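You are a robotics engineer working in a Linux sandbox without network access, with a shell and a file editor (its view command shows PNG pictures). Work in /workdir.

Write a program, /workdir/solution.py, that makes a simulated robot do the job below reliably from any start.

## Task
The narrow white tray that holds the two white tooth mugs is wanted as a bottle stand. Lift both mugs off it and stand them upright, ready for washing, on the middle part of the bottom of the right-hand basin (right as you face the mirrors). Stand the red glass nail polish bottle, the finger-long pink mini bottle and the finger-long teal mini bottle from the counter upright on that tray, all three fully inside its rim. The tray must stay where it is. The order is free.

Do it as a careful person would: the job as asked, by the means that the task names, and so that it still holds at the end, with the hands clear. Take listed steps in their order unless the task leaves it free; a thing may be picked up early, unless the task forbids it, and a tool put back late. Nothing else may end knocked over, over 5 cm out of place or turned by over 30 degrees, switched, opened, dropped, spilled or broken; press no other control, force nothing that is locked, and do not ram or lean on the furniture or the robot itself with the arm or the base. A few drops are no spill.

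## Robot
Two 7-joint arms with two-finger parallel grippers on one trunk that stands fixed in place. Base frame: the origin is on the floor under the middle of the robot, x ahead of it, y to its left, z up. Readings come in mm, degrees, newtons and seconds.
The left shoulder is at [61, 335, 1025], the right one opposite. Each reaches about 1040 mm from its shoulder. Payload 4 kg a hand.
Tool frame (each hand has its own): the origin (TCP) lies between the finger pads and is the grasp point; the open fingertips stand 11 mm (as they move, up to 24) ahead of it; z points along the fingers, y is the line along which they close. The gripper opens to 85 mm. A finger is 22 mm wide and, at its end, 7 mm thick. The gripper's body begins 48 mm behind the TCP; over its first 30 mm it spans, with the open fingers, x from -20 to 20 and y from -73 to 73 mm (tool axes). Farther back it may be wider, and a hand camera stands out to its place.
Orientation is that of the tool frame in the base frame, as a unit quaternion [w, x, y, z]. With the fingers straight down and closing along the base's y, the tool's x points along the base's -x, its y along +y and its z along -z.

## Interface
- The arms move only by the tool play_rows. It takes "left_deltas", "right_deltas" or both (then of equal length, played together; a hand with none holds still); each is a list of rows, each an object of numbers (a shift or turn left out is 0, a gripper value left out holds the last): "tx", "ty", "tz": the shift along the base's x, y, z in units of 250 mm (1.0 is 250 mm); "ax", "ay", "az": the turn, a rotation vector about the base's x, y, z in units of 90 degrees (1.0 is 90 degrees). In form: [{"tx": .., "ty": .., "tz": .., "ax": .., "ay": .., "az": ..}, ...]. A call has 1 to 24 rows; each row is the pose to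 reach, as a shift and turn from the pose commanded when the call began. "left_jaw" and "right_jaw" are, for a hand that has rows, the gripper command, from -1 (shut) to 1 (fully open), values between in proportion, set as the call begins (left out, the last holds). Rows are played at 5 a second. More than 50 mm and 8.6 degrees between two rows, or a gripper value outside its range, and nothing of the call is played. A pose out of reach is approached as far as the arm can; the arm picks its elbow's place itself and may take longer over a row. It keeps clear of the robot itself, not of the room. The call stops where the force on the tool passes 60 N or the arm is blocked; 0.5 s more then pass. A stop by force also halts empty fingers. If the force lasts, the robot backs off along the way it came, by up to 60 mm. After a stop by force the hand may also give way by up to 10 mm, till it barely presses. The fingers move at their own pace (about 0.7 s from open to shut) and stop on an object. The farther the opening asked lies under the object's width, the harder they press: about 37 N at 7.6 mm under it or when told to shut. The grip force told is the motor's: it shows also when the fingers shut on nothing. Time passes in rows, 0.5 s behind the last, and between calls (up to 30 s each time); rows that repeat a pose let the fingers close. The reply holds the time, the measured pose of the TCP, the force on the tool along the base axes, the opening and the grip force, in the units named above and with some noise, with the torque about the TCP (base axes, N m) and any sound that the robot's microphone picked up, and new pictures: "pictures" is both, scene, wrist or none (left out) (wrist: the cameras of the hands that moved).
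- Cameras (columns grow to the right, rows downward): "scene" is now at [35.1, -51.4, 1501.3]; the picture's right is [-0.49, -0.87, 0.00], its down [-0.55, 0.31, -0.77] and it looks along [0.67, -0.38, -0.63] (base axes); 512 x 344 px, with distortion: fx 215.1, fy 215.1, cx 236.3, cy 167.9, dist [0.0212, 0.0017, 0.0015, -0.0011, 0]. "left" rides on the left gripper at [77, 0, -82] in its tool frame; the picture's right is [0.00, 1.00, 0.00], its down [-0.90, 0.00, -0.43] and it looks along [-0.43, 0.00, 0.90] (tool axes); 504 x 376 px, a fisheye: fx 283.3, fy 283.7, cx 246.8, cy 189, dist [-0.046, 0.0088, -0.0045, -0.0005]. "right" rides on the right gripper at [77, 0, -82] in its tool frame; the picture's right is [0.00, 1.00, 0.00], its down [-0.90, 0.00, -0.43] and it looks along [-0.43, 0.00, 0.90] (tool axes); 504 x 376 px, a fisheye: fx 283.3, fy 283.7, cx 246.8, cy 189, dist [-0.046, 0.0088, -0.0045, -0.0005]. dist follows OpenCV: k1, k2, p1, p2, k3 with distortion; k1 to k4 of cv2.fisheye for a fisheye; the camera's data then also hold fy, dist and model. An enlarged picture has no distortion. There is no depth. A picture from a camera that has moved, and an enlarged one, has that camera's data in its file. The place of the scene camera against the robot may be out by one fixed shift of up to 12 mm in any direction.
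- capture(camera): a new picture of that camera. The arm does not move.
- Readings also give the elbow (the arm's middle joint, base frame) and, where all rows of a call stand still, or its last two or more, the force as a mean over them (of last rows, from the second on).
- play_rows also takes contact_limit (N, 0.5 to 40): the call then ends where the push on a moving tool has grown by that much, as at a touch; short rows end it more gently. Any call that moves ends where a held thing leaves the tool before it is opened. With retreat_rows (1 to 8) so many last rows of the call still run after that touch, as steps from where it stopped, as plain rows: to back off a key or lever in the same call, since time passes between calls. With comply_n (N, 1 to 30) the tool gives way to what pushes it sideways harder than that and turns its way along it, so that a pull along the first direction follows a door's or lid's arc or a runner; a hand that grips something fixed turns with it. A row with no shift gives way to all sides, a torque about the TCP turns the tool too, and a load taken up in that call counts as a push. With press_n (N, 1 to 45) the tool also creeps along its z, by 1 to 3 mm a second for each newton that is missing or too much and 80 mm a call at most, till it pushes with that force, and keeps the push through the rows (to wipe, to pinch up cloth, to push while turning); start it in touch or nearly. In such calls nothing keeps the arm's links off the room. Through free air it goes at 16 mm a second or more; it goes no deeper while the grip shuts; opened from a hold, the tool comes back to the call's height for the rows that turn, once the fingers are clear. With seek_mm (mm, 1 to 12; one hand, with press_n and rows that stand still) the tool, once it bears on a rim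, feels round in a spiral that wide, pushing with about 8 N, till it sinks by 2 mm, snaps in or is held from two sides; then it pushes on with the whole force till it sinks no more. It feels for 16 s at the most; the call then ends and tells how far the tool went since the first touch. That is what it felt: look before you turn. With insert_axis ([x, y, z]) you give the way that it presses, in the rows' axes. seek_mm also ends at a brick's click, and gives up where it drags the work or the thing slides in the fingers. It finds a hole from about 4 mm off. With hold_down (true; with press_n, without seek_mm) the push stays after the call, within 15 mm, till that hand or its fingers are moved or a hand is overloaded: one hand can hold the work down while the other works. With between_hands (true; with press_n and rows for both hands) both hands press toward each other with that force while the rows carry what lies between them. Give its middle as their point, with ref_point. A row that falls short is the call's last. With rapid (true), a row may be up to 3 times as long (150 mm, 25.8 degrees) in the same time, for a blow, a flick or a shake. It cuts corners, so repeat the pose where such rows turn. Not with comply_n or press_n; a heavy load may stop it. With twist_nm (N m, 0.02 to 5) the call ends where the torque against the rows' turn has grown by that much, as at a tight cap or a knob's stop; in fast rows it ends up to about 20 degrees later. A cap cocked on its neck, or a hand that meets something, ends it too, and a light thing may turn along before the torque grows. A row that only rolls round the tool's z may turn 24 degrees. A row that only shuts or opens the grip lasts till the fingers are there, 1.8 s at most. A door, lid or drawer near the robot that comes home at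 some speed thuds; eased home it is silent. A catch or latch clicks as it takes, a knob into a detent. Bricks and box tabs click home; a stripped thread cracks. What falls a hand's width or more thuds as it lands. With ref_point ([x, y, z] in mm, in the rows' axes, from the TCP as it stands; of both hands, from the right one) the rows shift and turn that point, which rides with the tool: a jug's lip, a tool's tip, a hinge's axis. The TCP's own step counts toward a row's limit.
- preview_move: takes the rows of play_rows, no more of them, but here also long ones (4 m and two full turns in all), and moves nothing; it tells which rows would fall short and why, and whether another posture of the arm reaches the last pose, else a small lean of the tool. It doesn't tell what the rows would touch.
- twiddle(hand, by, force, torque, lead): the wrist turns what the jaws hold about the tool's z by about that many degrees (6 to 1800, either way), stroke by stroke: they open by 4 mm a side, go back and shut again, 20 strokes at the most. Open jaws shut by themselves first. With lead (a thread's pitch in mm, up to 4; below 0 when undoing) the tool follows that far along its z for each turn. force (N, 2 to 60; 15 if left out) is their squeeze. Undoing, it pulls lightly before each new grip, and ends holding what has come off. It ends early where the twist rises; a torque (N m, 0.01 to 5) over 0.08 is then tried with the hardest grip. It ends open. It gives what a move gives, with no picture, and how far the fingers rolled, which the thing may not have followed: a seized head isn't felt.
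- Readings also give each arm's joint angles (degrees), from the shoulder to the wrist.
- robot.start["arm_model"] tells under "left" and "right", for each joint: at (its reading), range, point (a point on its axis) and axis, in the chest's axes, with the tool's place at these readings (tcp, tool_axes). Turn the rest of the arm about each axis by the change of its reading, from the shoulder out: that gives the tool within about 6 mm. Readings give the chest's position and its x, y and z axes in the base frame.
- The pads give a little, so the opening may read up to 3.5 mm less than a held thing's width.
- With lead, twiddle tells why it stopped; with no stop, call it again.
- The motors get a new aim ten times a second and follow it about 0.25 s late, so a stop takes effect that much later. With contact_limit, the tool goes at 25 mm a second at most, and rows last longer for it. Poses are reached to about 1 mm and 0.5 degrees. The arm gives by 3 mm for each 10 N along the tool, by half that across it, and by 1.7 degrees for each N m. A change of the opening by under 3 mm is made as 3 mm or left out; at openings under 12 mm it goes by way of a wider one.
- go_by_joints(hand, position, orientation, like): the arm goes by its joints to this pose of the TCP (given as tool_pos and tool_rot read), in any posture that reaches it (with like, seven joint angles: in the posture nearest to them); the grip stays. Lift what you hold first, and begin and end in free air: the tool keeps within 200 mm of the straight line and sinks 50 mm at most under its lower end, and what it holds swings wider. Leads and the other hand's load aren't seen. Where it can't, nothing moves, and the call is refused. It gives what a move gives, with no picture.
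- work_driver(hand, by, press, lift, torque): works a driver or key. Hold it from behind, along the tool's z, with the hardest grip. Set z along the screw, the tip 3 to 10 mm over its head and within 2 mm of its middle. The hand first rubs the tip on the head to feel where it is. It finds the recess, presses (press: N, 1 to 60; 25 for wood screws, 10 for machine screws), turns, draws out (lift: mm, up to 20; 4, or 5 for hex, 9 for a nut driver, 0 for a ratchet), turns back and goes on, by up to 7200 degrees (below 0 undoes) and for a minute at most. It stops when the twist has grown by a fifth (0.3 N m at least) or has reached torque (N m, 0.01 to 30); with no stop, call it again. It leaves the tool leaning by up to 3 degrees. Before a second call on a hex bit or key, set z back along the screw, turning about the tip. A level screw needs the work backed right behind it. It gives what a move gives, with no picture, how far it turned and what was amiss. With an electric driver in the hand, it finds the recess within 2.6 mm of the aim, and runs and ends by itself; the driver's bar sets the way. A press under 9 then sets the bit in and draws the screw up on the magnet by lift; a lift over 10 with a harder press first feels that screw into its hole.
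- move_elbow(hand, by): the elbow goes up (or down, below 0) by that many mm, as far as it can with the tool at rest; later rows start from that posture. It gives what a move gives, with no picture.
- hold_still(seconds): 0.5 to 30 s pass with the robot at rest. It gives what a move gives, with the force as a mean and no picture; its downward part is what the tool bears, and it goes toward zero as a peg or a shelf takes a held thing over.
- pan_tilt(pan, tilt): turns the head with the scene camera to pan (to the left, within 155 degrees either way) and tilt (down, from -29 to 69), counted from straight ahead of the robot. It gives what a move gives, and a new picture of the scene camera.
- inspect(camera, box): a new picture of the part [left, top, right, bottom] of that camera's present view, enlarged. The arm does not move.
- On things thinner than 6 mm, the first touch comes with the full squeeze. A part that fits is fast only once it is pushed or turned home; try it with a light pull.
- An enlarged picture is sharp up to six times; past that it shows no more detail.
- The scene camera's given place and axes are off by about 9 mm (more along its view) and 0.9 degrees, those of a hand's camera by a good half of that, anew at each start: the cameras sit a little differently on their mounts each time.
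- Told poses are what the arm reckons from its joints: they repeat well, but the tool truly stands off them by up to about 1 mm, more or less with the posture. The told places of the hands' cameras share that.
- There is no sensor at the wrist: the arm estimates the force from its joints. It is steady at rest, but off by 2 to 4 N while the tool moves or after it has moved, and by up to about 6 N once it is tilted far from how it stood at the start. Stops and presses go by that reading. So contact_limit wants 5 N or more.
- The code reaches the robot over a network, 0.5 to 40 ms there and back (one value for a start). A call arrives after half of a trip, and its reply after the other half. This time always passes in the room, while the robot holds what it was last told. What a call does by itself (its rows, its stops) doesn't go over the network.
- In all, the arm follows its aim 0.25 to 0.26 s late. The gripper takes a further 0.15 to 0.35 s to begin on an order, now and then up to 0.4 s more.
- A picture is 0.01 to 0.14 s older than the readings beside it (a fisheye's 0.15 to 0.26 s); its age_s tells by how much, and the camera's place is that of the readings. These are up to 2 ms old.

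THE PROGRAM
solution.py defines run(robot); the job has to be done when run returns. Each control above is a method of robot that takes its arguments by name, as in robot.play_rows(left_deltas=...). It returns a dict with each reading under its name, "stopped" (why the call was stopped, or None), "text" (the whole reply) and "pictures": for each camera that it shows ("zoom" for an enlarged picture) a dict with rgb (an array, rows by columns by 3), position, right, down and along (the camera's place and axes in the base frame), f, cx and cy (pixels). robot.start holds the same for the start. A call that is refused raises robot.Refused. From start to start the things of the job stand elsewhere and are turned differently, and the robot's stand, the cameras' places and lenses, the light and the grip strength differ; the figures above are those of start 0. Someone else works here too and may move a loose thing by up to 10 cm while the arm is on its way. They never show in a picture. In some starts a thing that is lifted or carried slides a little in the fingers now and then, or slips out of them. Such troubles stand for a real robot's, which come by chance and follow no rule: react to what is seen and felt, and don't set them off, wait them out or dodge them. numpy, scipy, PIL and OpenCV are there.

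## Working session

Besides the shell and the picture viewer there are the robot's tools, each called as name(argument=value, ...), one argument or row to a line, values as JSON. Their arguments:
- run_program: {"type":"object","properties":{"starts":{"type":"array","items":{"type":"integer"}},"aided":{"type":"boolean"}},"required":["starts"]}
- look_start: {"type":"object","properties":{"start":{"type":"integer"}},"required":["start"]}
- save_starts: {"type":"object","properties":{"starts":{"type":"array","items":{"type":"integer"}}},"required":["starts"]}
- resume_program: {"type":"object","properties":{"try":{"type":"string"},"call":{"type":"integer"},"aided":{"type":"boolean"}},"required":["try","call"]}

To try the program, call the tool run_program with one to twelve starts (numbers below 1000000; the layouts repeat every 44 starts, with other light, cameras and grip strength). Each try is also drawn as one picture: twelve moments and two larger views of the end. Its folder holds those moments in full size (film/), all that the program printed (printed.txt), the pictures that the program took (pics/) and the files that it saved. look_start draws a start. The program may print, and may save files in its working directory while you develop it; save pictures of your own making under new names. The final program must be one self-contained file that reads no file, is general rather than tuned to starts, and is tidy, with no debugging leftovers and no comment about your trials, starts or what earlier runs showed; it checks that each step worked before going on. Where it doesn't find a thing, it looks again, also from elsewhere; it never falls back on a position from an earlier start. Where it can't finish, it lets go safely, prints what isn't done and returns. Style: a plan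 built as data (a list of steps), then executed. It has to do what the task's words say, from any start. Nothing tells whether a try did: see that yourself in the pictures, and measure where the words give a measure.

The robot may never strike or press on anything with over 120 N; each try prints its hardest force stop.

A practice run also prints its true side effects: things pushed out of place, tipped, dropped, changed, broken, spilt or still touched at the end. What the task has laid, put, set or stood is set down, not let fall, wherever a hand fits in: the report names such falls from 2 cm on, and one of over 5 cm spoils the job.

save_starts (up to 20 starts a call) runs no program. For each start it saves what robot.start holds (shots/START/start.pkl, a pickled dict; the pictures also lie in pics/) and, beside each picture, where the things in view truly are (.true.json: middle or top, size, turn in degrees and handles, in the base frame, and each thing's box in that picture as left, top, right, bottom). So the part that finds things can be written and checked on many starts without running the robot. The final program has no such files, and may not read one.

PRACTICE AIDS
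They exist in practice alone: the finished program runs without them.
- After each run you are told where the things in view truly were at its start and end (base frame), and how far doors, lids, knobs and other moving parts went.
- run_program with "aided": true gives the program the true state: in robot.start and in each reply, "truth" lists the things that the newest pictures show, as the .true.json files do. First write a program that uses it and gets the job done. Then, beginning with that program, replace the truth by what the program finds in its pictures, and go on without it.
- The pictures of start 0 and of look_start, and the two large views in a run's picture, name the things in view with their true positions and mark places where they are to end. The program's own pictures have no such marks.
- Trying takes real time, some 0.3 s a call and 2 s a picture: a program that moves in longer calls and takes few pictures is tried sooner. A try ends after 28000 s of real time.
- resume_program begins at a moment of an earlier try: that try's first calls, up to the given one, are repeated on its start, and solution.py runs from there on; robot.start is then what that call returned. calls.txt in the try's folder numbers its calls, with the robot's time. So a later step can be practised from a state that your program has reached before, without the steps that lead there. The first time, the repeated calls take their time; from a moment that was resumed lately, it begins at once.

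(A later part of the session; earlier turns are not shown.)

```bash
cd /workdir && wc -l src/*.py dbg.py && cat src/a_head.py src/b_model.py
```

```text
   101 src/a_head.py
    68 src/b_model.py
   207 src/c_view.py
   242 src/d_find.py
   211 src/e_space.py
   197 src/f_joints.py
   252 src/g_visit.py
   162 src/h_plan.py
   267 src/i_hand.py
   186 src/j_watch.py
   376 src/k_job.py
   111 dbg.py
  2380 total
"""Move two tooth mugs from their tray into the basin and stand three small bottles on the tray.

Lengths are in mm and angles in degrees. Once the right-hand basin has been found, all work is done
in its frame: the origin lies on the floor under the middle of its bottom, u points to the wall,
v to the left and z up.
"""
import copy
import functools
import heapq
import itertools
from dataclasses import dataclass, field, replace

import cv2
import numpy as np
from scipy.ndimage import map_coordinates
from scipy.spatial import cKDTree
from scipy.spatial.transform import Rotation

UP = np.array([0.0, 0.0, 1.0])


# ---------------------------------------------------------------- geometry

def unit(vectors):
    vectors = np.asarray(vectors, float)
    return vectors / np.maximum(np.linalg.norm(vectors, axis=-1, keepdims=True), 1e-9)


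def about_z(degrees):
    a = np.radians(np.asarray(degrees, float))
    c, s, o = np.cos(a), np.sin(a), np.zeros_like(a)
    return np.stack([c, -s, o, s, c, o, o, o, o + 1], -1).reshape(a.shape + (3, 3))


def about_y(degrees):
    a = np.radians(np.asarray(degrees, float))
    c, s, o = np.cos(a), np.sin(a), np.zeros_like(a)
    return np.stack([c, o, s, o, o + 1, o, -s, o, c], -1).reshape(a.shape + (3, 3))


def from_vector(degrees):
    return Rotation.from_rotvec(degrees, degrees=True).as_matrix()


def to_vector(matrix):
    return Rotation.from_matrix(matrix).as_rotvec(degrees=True)


def wrap(degrees, period=360.0):
    return (degrees + period / 2) % period - period / 2


def ramp(values, zero, one):
    return np.clip((values - zero) / (one - zero), 0, 1).astype(np.float32)


def grid(*axes):
    return np.stack(np.meshgrid(*axes, indexing="ij"), -1).reshape(-1, len(axes)).astype(float)


def combined(rows, values):
    """Every row with every one of the values after it."""
    return np.c_[np.repeat(rows, len(values), 0), np.tile(values, len(rows))]


@dataclass
class Pose:
    """A place and an orientation; the columns of turn are the frame's axes."""
    place: np.ndarray
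    turn: np.ndarray

    def __matmul__(self, other):
        return Pose(self.place + self.turn @ other.place, self.turn @ other.turn)

    def inverse(self):
        return Pose(-self.turn.T @ self.place, self.turn.T)

    def apply(self, points):
        return np.asarray(points, float) @ self.turn.T + self.place

    def shifted(self, by):
        return Pose(self.place + by, self.turn)

    def toward(self, other, part):
        swing = to_vector(other.turn @ self.turn.T)
        return Pose(self.place + (other.place - self.place) * part, from_vector(swing * part) @ self.turn)

    def gap(self, other):
        """Distance and angle to another pose."""
        return np.linalg.norm(other.place - self.place), np.linalg.norm(to_vector(other.turn @ self.turn.T))


def flat_pose(u, v, yaw=0.0, z=0.0):
    return Pose(np.array([u, v, z], float), about_z(yaw))


def tool_turn(heading, tilt, roll=0.0):
    """Fingers leaning by tilt from straight down toward heading; with no roll the camera is underneath."""
    return about_z(heading) @ about_y(-tilt) @ np.diag([-1.0, 1.0, -1.0]) @ about_z(roll)


# ---------------------------------------------------------------- the furniture, in the basin's frame

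COUNTER_Z, BOTTOM_Z, LEDGE_Z, TRAY_FLOOR_Z, TRAY_RIM_Z = 813.0, 827.0, 925.0, 929.0, 937.0
COUNTER_FRONT_U, WALL_U = -97.0, 288.0
BASIN_FRONT_U, BASIN_BACK_U, BASIN_HALF_V, BASIN_CORNER, LEDGE_FRONT_U = -112.0, 278.0, 290.0, 40.0, 135.0
OTHER_BASIN_V = 690.0
PLUG, PLUG_RADIUS = np.array([38.0, 0.0, 828.0]), 31.0
TAP = np.array([195.0, -5.0, LEDGE_Z])
MIRROR_U, MIRROR_RADIUS, MIRROR_ROUND_Z, MIRROR_VS = 175.0, 216.0, 1416.0, (-65.0, 525.0)
TRAY_HALF_LENGTH, TRAY_HALF_WIDTH, TRAY_CORNER, TRAY_WALL = 75.0, 39.0, 30.0, 3.0


# ---------------------------------------------------------------- the things

@dataclass(frozen=True)
class Shape:
    """A thing that is round about its axis; heights count from its foot."""
    height: float
    solids: tuple          # (low, high, radius): cylinders that enclose it
    flanks: tuple          # (low, high, radius there, radius there): straight sides
    rings: tuple           # (height, radius, the way it faces, weight): circular edges
    sections: tuple        # (height, radius): discs within it that hide what lies beyond
    bands: tuple           # (colour, low, high, radius, upward slope, weight), the telling colour first
    colour_weight: float
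    grip_height: float
    grip_width: float
    play: float            # how much wider than that the fingers stand when they come or go
    bore: float = -np.inf  # the radius of its hollow

    @property
    def radius(self):
        return self.solids[0][2]

    @property
    def lying_height(self):
        return min(self.radius, 28.3) if self.flanks[0][0] < 20 else 14.0


def mini_bottle(colour, label):
    return Shape(92.0, ((0, 74, 15.3), (74, 92, 12.0)), ((3, 63, 15.0, 15.0), (78, 91, 12.0, 11.7)),
                 ((1, 14.6, "down", 1), (17, 15.2, "out", 1), (56, 15.2, "out", 1), (76, 12.0, "out", 0.6),
                  (91.7, 11.3, "up", 1.5)),
                 ((1, 14.5), (64, 14.5), (91, 11.3)),
                 ((colour, 3, 14, 15, 0, 2), (colour, 58, 64, 15, 0, 1), (colour, 66, 69, 13.5, 0.15, 1),
                  (label, 22, 52, 15, 0, 1), ("pale", 79, 89, 12, 0, 1)),
                 1.0, 55.0, 30.0, 15.0)


MUG = Shape(75.0, ((0, 75, 30.0),), ((12, 73, 26.9, 29.7),),
            ((74.3, 29.7, "up", 1), (74.6, 27.2, "up", 1), (1, 25.8, "down", 0.4), (5, 24.2, "inside", 0.7)),
            ((1, 25.5), (74.5, 29.5)),
            (("pale", 25, 65, 28, 0, 1),), 0.3, 52.0, 58.0, 18.0, 27.0)
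POLISH = Shape(70.0, ((0, 36, 18.0), (36, 70, 7.5)), ((41, 68, 7.3, 6.1),),
               ((69.3, 5.6, "up", 1), (36.5, 7.4, "out", 1)),
               ((69, 5.6),),
               (("red", 8, 24, 14, 0, 0.8), ("red", 30, 34, 11, 1, 1.2), ("dark", 42, 66, 6.5, 0, 1.5)),
               1.0, 65.0, 14.0, 18.0)
SHAPES = {
    "first mug": MUG,
    "second mug": MUG,
    "nail polish": POLISH,
    "pink mini bottle": mini_bottle("pink", "pale"),
    "teal mini bottle": mini_bottle("teal", "dark"),
}
MUGS = [name for name, shape in SHAPES.items() if shape is MUG]
BOTTLES = [name for name in SHAPES if name not in MUGS]
```

```bash
cd /workdir && cat src/k_job.py
```

```text
# ---------------------------------------------------------------- doing the job

@dataclass(frozen=True)
class Sight:
    """A look by a hand camera at a point, from a distance, at a slant from the vertical and toward a heading."""
    point: tuple
    distance: float
    slant: float
    heading: float
    areas: tuple = ()

    def stops(self, linkage):
        stops = []
        for off_slant, off_heading, over in itertools.product((0, -10, 10), (0, -20, 20), (False, True)):
            slant, heading = self.slant + off_slant, self.heading + off_heading
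            turn = tool_turn(heading, slant + 15, 180) if over else tool_turn(heading, slant - 15)
            eye = self.point - self.distance * tool_turn(heading, slant)[:, 2]
            extra = abs(off_slant) / 10 + abs(off_heading) / 20
            stops += [replace(stop, strain=stop.strain + extra)
                      for stop in stops_at(linkage, [Pose(eye - turn @ [77, 0, -82], turn)], ELBOW_SWINGS[::2])]
        return stops


BASIN_SIGHT = Sight((110, 20, 900), 470, 42, 0, (LEDGE, BOTTOM))
SIGHTS = (
    BASIN_SIGHT,
    Sight((50, -450, 830), 400, 32, 15, (COUNTER,)),
    Sight((130, 90, 900), 400, 42, 42, (LEDGE, BOTTOM)),
    Sight((80, -450, 830), 380, 40, -25, (COUNTER,)),
    Sight((130, 40, 900), 420, 42, -42, (LEDGE, BOTTOM)),
    Sight((60, -430, 830), 380, 35, 55, (COUNTER,)),
    Sight((10, 0, 850), 400, 12, 0, (BOTTOM,)),
)
CAREFUL_PUSH, LIGHT_TOUCH = 14.0, 6.0                      # N


class Job:
    """The robot at work. Each kind of step of the plan is a method of the same name."""

    def __init__(self, robot):
        self.rig = Rig(robot)
        self.hands = {side: Hand(self.rig, side) for side in ("left", "right")}
        self.scene = Scene()
        self.tray_range = np.inf                           # from how far away the tray was measured

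    @property
    def linkages(self):
        return [hand.linkage for hand in self.hands.values()]

    def other(self, hand):
        return next(each for each in self.hands.values() if each is not hand)

    # ---- getting about

    def park(self, hand):
        if not hand.parked:
            linkage = hand.linkage
            poses = [Pose(linkage.mount.place + about_z(heading) @ [380, 0, 125], tool_turn(heading + spin, 0))
                     for heading in linkage.outward * np.array([50, 65, 80]) for spin in (0, 90, 180, 270)]
            hand.travel(stops_at(linkage, poses, ELBOW_SWINGS[::2]), self.scene, self.other(hand))
            hand.parked = True

    def travel(self, hand, goals):
        self.park(self.other(hand))
        hand.travel(goals, self.scene, self.other(hand))

    def go_to_see(self, sight):
        """Bring a hand's camera to a sight; a hand that is at work already is asked first."""
        options = []
        for hand in self.hands.values():
            router = Router(hand.linkage, self.scene, hand_balls(FULL_OPENING), [])
            if stops := router.in_the_open(sight.stops(hand.linkage)):
                effort = min(stop.strain for stop in stops) + hand.pose.gap(stops[0].pose)[0] / 400
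                options.append((effort + 2 * hand.parked, hand.side, stops))
        for _, side, stops in sorted(options):
            hand = self.hands[side]
            try:
                self.travel(hand, stops)
            except NoWay:
                continue
            if hand.width < FULL_OPENING - 2:
                hand.set_opening(FULL_OPENING)
            hand.settle()
            return hand
        return None

    # ---- looking

    def find_basin(self):
        picture, (pan, tilt) = self.rig.readings["pictures"]["scene"], self.rig.readings["head pan, tilt"]
        fits = []
        for more_pan, more_tilt in ((0, -12), (25, -8), (-25, -8), (55, -8), (-55, -8), (0, 0)):
            fits.append(find_vanity(View(picture, View.told_pose(picture))))
            if fits[-1][1] > 0.33:
                break
            picture = self.rig.call("pan_tilt", pan=pan + more_pan, tilt=tilt + more_tilt)["pictures"]["scene"]
        self.rig.room = max(fits, key=lambda fit: fit[1])[0]
        for heading in (0, 25, -25):
            if hand := self.go_to_see(replace(BASIN_SIGHT, heading=heading)):
                for each in self.hands.values():
                    each.calibrate()
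                correction, quality = refit_basin(hand.look())
                if quality > 0.7:
                    self.rig.room = self.rig.room @ correction
                    return
        raise Trouble("the basin was not found")

    def look_closely(self, name, pose):
        """A thing's pose as seen from close by, or None if it isn't about there."""
        scene, shape = self.scene.moved(name, pose), SHAPES[name]
        for heading, slant in ((30, 32), (-35, 40), (0, 52)):
            if hand := self.go_to_see(Sight(tuple(pose.apply(UP * shape.height / 2)), 270, slant, heading)):
                find = find_near(hand.look(box_round(pose, shape, 35)), scene, name, 16.0)
                if find.score > (1.2 if shape is MUG else 1.0):
                    return find.pose
                if find.in_sight > 0.8:
                    break
        return None

    def note(self, seen, name, pose):
        if pose is not None and is_vacant(seen, SHAPES[name], pose.apply(UP * SHAPES[name].height / 2)[None, :2])[0]:
            seen.things[name] = self.scene.things[name] = pose

    def search(self, views, names, seen, lying):
        """Add to seen whichever of these things show in these views; doubtful ones get a closer look."""
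        for name in filter(self.scene.things.__contains__, names):
            finds = [find_near(view, self.scene, name) for tile, view in views if tile.holds(self.scene.things[name].place)]
            if finds and (find := max(finds, key=lambda find: find.score)).score > 1:
                self.note(seen, name, find.pose)
        for name in [name for name in names if name not in seen.things]:
            finds = [find for tile, view in views for find in find_in(view, seen, SHAPES[name], tile, lying)
                     if find.score > 1]
            for find in sorted(finds, key=lambda find: -find.score - 0.3 * upright(find.pose))[:4]:
                if name not in seen.things and is_vacant(seen, find.shape, find.middle[None, :2])[0]:
                    self.note(seen, name, find.pose if find.beyond_doubt else self.look_closely(name, find.pose))

    def expected(self, name, area):
        alike = [pose for other, pose in self.scene.things.items() if SHAPES[other] is SHAPES[name]]
        return any(area.holds(pose.place) for pose in alike) if alike else area is (LEDGE if name in MUGS else COUNTER)

    def look_over(self, sight, seen, thorough):
        """Look for what is missing from seen: only where it is expected, or else everywhere and lying too."""
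        wanted = {area: [name for name in SHAPES if name not in seen.things and (thorough or self.expected(name, area))]
                  for area in sight.areas}
        areas = [area for area in sight.areas if wanted[area] or (area is LEDGE and self.scene.tray is None)]
        if areas and (hand := self.go_to_see(sight)):
            views = [(tile, hand.look(tile.corners(seen))) for area in areas for tile in area.tiles()]
            self.search(views, [name for name in SHAPES if any(name in wanted[area] for area in areas)], seen, thorough)
            if self.scene.tray is None:
                self.scene.tray = seen.tray = search_tray([each for each in views if each[0] in LEDGE.tiles()], seen)

    def survey(self):
        """Find all things anew, from more sides and in more places as long as one is missing."""
        seen = replace(self.scene, things={})
        for sight in SIGHTS[:2]:
            self.look_over(sight, seen, thorough=False)
        for name in [name for name in self.scene.things if name not in seen.things]:
            self.note(seen, name, self.look_closely(name, self.scene.things[name]))
        self.scene.things = dict(seen.things)
        for sight in SIGHTS:
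            self.look_over(sight, seen, thorough=True)
        if self.scene.tray is not None and any(name in BOTTLES for name in self.things_at_tray()):
            self.look_at_tray()

    def plan(self):
        """The steps that are left. If none seems possible, look from close by, and at last pass the furniture closer."""
        self.scene.slack = 0.0
        steps = make_plan(self.linkages, self.scene)
        left = [name for name in self.scene.things if not in_place(self.scene, name)]
        for slack in (0.0, 2.5, 5.0):
            if left and not steps:
                for name in left:
                    self.scene.things[name] = self.look_closely(name, self.scene.things[name]) or self.scene.things[name]
                self.scene.slack = slack
                steps = make_plan(self.linkages, self.scene)
        return steps

    def confirm(self, hand, name):
        """Check that a thing is about where it should be, unless it is hidden, and note its exact pose."""
        hand.settle()
        known = self.scene.things[name]
        find = find_near(hand.look(box_round(known, SHAPES[name], 30)), self.scene, name)
        if find.score > (1.1 if find.hidden else 0.7 if find.pose.gap(known)[0] < 4 else 0.9):
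            self.scene.things[name] = find.pose
        elif not find.hidden:
            raise Trouble(f"the {name} isn't where it was expected")

    def check_around(self, hand, place):
        """Check on the things round a place; returns whether one of them stands otherwise than was thought."""
        names = [name for name, pose in self.scene.things.items() if 10 < np.linalg.norm(pose.place - place) < 170]
        scene = self.scene.moved(hand.load.name, hand.pose @ hand.load.grip.held) if hand.load else self.scene
        view, changed = names and hand.look(), False
        for name in names:
            find = find_near(view, scene, name, 16.0)
            if find.score < 0.5 and find.in_sight > 0.75:
                raise Trouble(f"the {name} has been moved")
            if find.beyond_doubt and not find.hidden and find.pose.gap(scene.things[name])[0] > 7:
                self.scene.things[name], changed = find.pose, True
        return changed

    def things_at_tray(self):
        return [name for name, pose in self.scene.things.items() if tray_margin(self.scene.tray, pose.place) > -30]

    def look_at_tray(self, _step=None):
        """Measure the tray and what stands on it. Unless it has moved, its closest measurement holds."""
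        scene, known, names = self.scene, self.scene.tray, self.things_at_tray()
        near = np.arange(-20, 21, 2.5)
        guesses = np.r_[known.place[:2], azimuth(known.turn[:, 0])] + grid(near, near, np.arange(-24, 25, 4))
        for distance, heading in itertools.product((290,) if names else (195, 240, 290), (0, 35, -35)):
            if not (hand := self.go_to_see(Sight(tuple(known.place), distance, 38, heading))):
                continue
            view = hand.look(known.apply(grid([-95, 95], [-60, 60], [0, 70])))
            finds = {name: find for name in names if (find := find_near(view, scene, name, 16.0)).score > 0.85}
            scene.things.update({name: find.pose for name, find in finds.items()})
            tray, quality = find_tray(view, scene, guesses)
            if quality < 0.35:
                continue
            if distance > self.tray_range and np.less(known.gap(tray), (9, 4)).all():
                scene.things.update({name: find.pose.shifted(known.place - tray.place) for name, find in finds.items()})
            else:
                scene.tray, self.tray_range = tray, distance
            return
        scene.tray, self.tray_range = None, np.inf
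        raise Trouble("the tray isn't where it was expected")

    # ---- taking

    def go_to_take(self, name, spot):
        """Go to where the best of the ways to bring a thing to a spot begins; returns its first visit."""
        for _, take, leave in itertools.islice(ways_to_bring(self.linkages, self.scene, name, spot), 20):
            hand, balls = self.hands[take.side], loaded_balls(SHAPES[name], take.grip)
            if Router(hand.linkage, self.scene.moved(name), balls, [], take.grip.held).route(take.exit, leave.entries):
                try:
                    self.travel(hand, take.entries)
                    return take
                except NoWay:
                    continue
        raise Trouble(f"no hand can bring the {name} to its place")

    def approach(self, name, visit):
        """Bring the open fingers round a thing, looking on the way; returns False if it stands too far off for that."""
        hand, planned = self.hands[visit.side], self.scene.things[name]
        hand.set_opening(visit.grip.opening(taking=True))
        if self.check_around(hand, planned.place):
            return False
        for leg in (visit.empty_way[0], 0 * UP):
            self.confirm(hand, name)
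            moved = self.scene.things[name].place - planned.place
            if np.linalg.norm(moved) > 7:
                return False
            hand.way_out.insert(0, hand.pose)
            hand.go(visit.tool.shifted(moved + leg), contact_limit=CAREFUL_PUSH)
        return True

    def take(self, step):
        name = step.name
        for again in range(4):
            visit = self.go_to_take(name, step.target(self.scene))
            self.scene.failures.append(visit.tool)
            if self.approach(name, visit):
                break
            if not again:
                self.scene.failures.pop()
        else:
            raise Trouble(f"the {name} can't be got at")
        hand, grip = self.hands[visit.side], visit.grip
        hand.set_opening(0)
        off = hand.pose.inverse().apply(self.scene.things[name].place) - grip.held.place
        grip = replace(grip, held=grip.held.shifted(off * [1, 0, 1]))
        if abs(hand.width + 1.5 - grip.width) > 4 + 0.1 * grip.width or hand.width < 0.3 * grip.width:
            hand.set_opening(grip.opening(taking=True))
            raise Trouble(f"the fingers did not shut on the {name}")
        self.scene.failures.pop()
        self.scene = self.scene.moved(name)
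        hand.take_up(name, grip)
        hand.way_out = [hand.pose.shifted(shift) for shift in visit.loaded_way]
        hand.back_out()

    # ---- leaving

    def go_to_leave(self, hand, spot):
        """Carry the load to just over a spot, watching how it sits; returns the visit and the pose it is to rest in."""
        hand.follow_load()
        for _ in range(4):
            site = Site([hand.linkage], self.scene, hand.load.name, spot, [hand.load.grip], False)
            for visit in itertools.islice(site.options_from(hand.angles), 8):
                try:
                    self.travel(hand, visit.entries)
                    break
                except NoWay:
                    continue
            else:
                raise Trouble(f"the {hand.load.name} can't be set down there as it is held")
            resting = visit.tool @ visit.grip.held
            if hand.follow_load() or self.check_around(hand, spot.place):
                continue
            for leg in (visit.loaded_way[0], LIFT * UP):
                hand.way_out.insert(0, hand.pose)
                hand.go((resting @ hand.load.grip.held.inverse()).shifted(leg), contact_limit=CAREFUL_PUSH)
            if not hand.follow_load():
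                return visit, resting
            hand.back_out()
        raise Trouble(f"the {hand.load.name} keeps sliding in the fingers")

    def put_down(self, hand, spot, most_early=LIFT):
        """Lower the load till it is felt to stand, no more than so many mm early; then let go and look."""
        visit, resting = self.go_to_leave(hand, spot)
        name, grip = hand.load.name, hand.load.grip
        tool = resting @ grip.held.inverse()
        hand.way_out.insert(0, tool.shifted(LIFT * UP))
        hand.go(tool.shifted(LIFT * UP), contact_limit=CAREFUL_PUSH)
        for depth in (7, 16):
            if hand.glide(tool.shifted(-depth * UP), stride=2.5, contact_limit=LIGHT_TOUCH):
                break
        early = hand.pose.place[2] - tool.place[2]
        if early > most_early:
            raise Trouble(f"the {name} met something {early:.0f} mm above its place")
        hand.load, self.scene = None, self.scene.moved(name, spot)
        hand.way_out = [hand.pose.shifted(shift) for shift in visit.empty_way]
        hand.set_opening(grip.opening(taking=False))
        hand.back_out()
        self.confirm(hand, name)

    def leave(self, step):
        hand = next(hand for hand in self.hands.values() if hand.load)
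        try:
            self.put_down(hand, step.target(self.scene), 6.5 if step.on_tray else LIFT)
        except Snagged:
            origin, tool = hand.load.origin, hand.load.origin @ hand.load.grip.held.inverse()
            self.put_down(hand, origin)
            self.scene.failures.append(tool)
            raise

    def empty_the_hands(self):
        """Set down whatever is held, on a free spot or where it came from, and get the hands into free air."""
        for hand in self.hands.values():
            spots = RELAY_SPOTS + MUG_SPOTS + [hand.load.origin] if hand.load else []
            for spot in spots:
                try:
                    hand.back_out()
                    if hand.load and is_free(self.scene, hand.load.name, spot):
                        self.put_down(hand, spot)
                except Trouble as trouble:
                    print(trouble)
            if hand.load:
                above, opening = hand.pose, hand.load.grip.opening(taking=False)
                hand.glide(above.shifted((COUNTER_Z - above.place[2]) * UP), stride=5.0, contact_limit=LIGHT_TOUCH)
                hand.load, hand.way_out = None, [above]
                hand.set_opening(opening)
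            hand.back_out()


def attempt(action):
    """Do something and tell what got in the way; returns whether nothing did."""
    try:
        action()
        return True
    except Trouble as trouble:
        print(trouble)
        return False


def run(robot):
    job = Job(robot)
    if attempt(job.find_basin):
        for _ in range(12):
            if attempt(job.survey):
                plan = job.plan()
                if not plan:
                    break
                all(attempt(functools.partial(getattr(job, step.action), step)) for step in plan)
            attempt(job.empty_the_hands)
        for hand in job.hands.values():
            attempt(functools.partial(job.park, hand))
    undone = [name for name in SHAPES if not in_place(job.scene, name)]
    print("Not in place: " + ", ".join(undone) if undone else "Everything is in place.")
```

```bash
cd /workdir && cat src/h_plan.py
```

```text
# ---------------------------------------------------------------- the plan

GOAL_HALF_U, GOAL_HALF_V = 75.0, 150.0                     # the flat middle part of the basin's bottom
MUG_SPOTS = [flat_pose(u, v, z=BOTTOM_Z) for u, v in ((30, -108), (-26, -45), (15, 105), (-20, -108), (-26, 45))]
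RELAY_SPOTS = ([flat_pose(u, v, z=BOTTOM_Z) for u, v in ((-10, 65), (15, 115), (-15, 20), (-10, -65))]
               + [flat_pose(u, v, z=COUNTER_Z) for u, v in ((0, -430), (50, -520))])
LYING_SPOTS = ([flat_pose(u, v, 180, COUNTER_Z) for u, v in ((40, -440), (70, -530))]      # x: where its top points
               + [flat_pose(0, 90, 120, BOTTOM_Z), flat_pose(0, -90, -120, BOTTOM_Z)])
SLOT_PATTERNS = [tuple(zip((-1, 0, 1), across))
                 for across in ((0, 0, 0), (-1, 0, 1), (1, 0, -1), (1, -1, 1), (-1, 1, -1))]
RIM_CLEARANCE = 11.0
RELAY_SURCHARGE = 8.0


@dataclass
class Step:
    """One thing to do. A spot on the tray is given in the tray's frame, any other in the basin's."""
    action: str
    name: str = None
    spot: Pose = None
    on_tray: bool = False

    def target(self, scene):
        return scene.tray @ self.spot if self.on_tray else self.spot


def tray_margin(tray, point):
    """How far a point lies inside the tray's rim."""
    straight = np.array([TRAY_HALF_LENGTH, TRAY_HALF_WIDTH]) - TRAY_CORNER
    beyond = np.abs(tray.inverse().apply(point)[..., :2]) - straight
    return TRAY_CORNER - TRAY_WALL - np.linalg.norm(np.maximum(beyond, 0), axis=-1) - np.minimum(beyond.max(-1), 0)


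def slot_pose(shape, slot):
    """Where a bottle stands in the tray's frame; slots count from -1 to 1 along and across it."""
    reach = np.array([TRAY_HALF_LENGTH, TRAY_HALF_WIDTH]) - TRAY_WALL - RIM_CLEARANCE - shape.radius
    return flat_pose(*reach * slot)


def in_place(scene, name):
    pose, radius = scene.things.get(name), SHAPES[name].radius
    if pose is None or not upright(pose):
        return False
    if name in MUGS:
        return bool((np.abs(pose.place[:2]) + 0.7 * radius < [GOAL_HALF_U, GOAL_HALF_V]).all())
    return scene.tray is not None and tray_margin(scene.tray, pose.place) > radius


def is_free(scene, name, spot, gap=6.0):
    balls = thing_balls(SHAPES[name], spot)
    return all((to_thing(balls[:, :3], SHAPES[other], pose) - balls[:, 3]).min() > gap
               for other, pose in scene.moved(name).things.items())


def ways_to_bring(linkages, scene, name, spot, limit=np.inf):
    """The ways to bring a thing to a spot with one hand, as costs and pairs of visits; the cheapest first."""
    if is_free(scene, name, spot):
        pose = scene.things[name]
        grips = grips_for(SHAPES[name], pose)
        source, target = (Site(linkages, scene, name, at, grips, at is pose) for at in (pose, spot))
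        yield from transfers(source, target, limit)


def bringing_cost(*arguments):
    return next((cost for cost, _, _ in ways_to_bring(*arguments)), np.inf)


def carry_steps(linkages, scene, name, goals):
    """The cost and steps of the best way to any of the goals: directly, or by a stop for a new grip."""
    best = (np.inf, [])
    for rank, goal in enumerate(goals):
        if best[0] > 12 * rank:
            cost = bringing_cost(linkages, scene, name, goal.target(scene)) + 12 * rank
            best = min(best, (cost, [goal]), key=lambda option: option[0])
    for goal, stop in itertools.product(goals[:2], RELAY_SPOTS):
        if best[0] > RELAY_SURCHARGE + 8 and np.linalg.norm(stop.place - scene.things[name].place) > 30:
            cost = RELAY_SURCHARGE + bringing_cost(linkages, scene, name, stop, best[0] - RELAY_SURCHARGE)
            if cost < best[0]:
                cost += bringing_cost(linkages, scene.moved(name, stop), name, goal.target(scene), best[0] - cost)
                best = min(best, (cost, [Step("leave", name, stop), goal]), key=lambda option: option[0])
    return best[0], [step for leave in best[1] for step in (replace(leave, action="take"), leave)]


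def steps_for(linkages, scene, name, goals):
    """The same, but a thing that lies may first be laid down where it is easier to stand up."""
    best, shape, pose = carry_steps(linkages, scene, name, goals), SHAPES[name], scene.things[name]
    for spot in LYING_SPOTS:
        stop = axis_pose(spot.apply([-shape.height / 2, 0, shape.lying_height]), spot.turn[:, 0])
        if not upright(pose) and not best[1] and np.isfinite(cost := bringing_cost(linkages, scene, name, stop)):
            more, steps = carry_steps(linkages, scene.moved(name, stop), name, goals)
            if steps:
                best = (RELAY_SURCHARGE + cost + more, [Step("take", name, stop), Step("leave", name, stop)] + steps)
    return best


def standing_cost(shape, spot):
    """What speaks against a place on the tray: the towel's hem, and too little ledge under it."""
    balls = thing_balls(shape, spot)
    cloth = (towel_field()(balls[:, :3]) - balls[:, 3]).min()
    support = min(spot.place[0] - LEDGE_FRONT_U, BASIN_HALF_V - abs(spot.place[1]))
    return 14 * ramp(cloth, 12, -6) + 4 * ramp(support, 25, 5)


def tray_goals(linkages, scene, names):
    """A slot on the tray for each of these bottles, in the order in which to fill them."""
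    others = functools.reduce(Scene.moved, names, scene)
    sites = {}

    def cost(option, measure):
        filled, total = others, 0.0
        for count, (name, slot) in enumerate(option):
            shape, spot = SHAPES[name], scene.tray @ slot_pose(SHAPES[name], slot)
            key = (shape.height, slot, frozenset((SHAPES[other].height, at) for other, at in option[:count]))
            if key not in sites:
                site = Site(linkages, filled, name, spot, grips_for(shape, spot), False)
                sites[key] = (site, standing_cost(shape, spot) if is_free(filled, name, spot) else np.inf)
            total += sites[key][1] + measure(sites[key][0])
            filled = filled.moved(name, spot)
        return total

    options = [tuple(zip(order, slots)) for order in itertools.permutations(names)
               for pattern in SLOT_PATTERNS for slots in itertools.permutations(pattern, len(names))]
    best = (np.inf, ())
    for bound, option in sorted((cost(option, Site.least_bound), option) for option in options):
        if bound + 1.5 * len(names) >= best[0]:
            break
        best = min(best, (cost(option, Site.least_cost), option))
    return [Step("leave", name, slot_pose(SHAPES[name], slot), True) for name, slot in best[1]]


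def room_making_steps(linkages, scene, bottles):
    """Steps that take a bottle off the tray again, so that it and these others can be set there in a better order."""
    for name in BOTTLES:
        if in_place(scene, name) and tray_goals(linkages, scene, bottles + [name]):
            if steps := carry_steps(linkages, scene, name, [Step("leave", name, spot) for spot in RELAY_SPOTS])[1]:
                return steps
    return []


def make_plan(linkages, scene):
    """The steps that are still to do, as far as they can be done from here."""
    steps = []
    while mugs := [name for name in MUGS if name in scene.things and not in_place(scene, name)]:
        options = [steps_for(linkages, scene, name, [Step("leave", name, spot) for spot in MUG_SPOTS
                                                     if is_free(scene, name, spot)]) for name in mugs]
        more = min(options, key=lambda option: option[0])[1]
        if not more:
            return steps
        steps += more
        scene = scene.moved(more[-1].name, more[-1].spot)
    bottles = [name for name in BOTTLES if name in scene.things and not in_place(scene, name)]
    if bottles and scene.tray is not None:
        goals = tray_goals(linkages, scene, bottles)
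        if not goals and (more := room_making_steps(linkages, scene, bottles)):
            return steps + more + make_plan(linkages, scene.moved(more[-1].name, more[-1].spot))
        for goal in goals:
            if more := steps_for(linkages, scene, goal.name, [goal])[1]:
                steps += [Step("look_at_tray")] + more
                scene = scene.moved(goal.name, goal.target(scene))
    return steps
```

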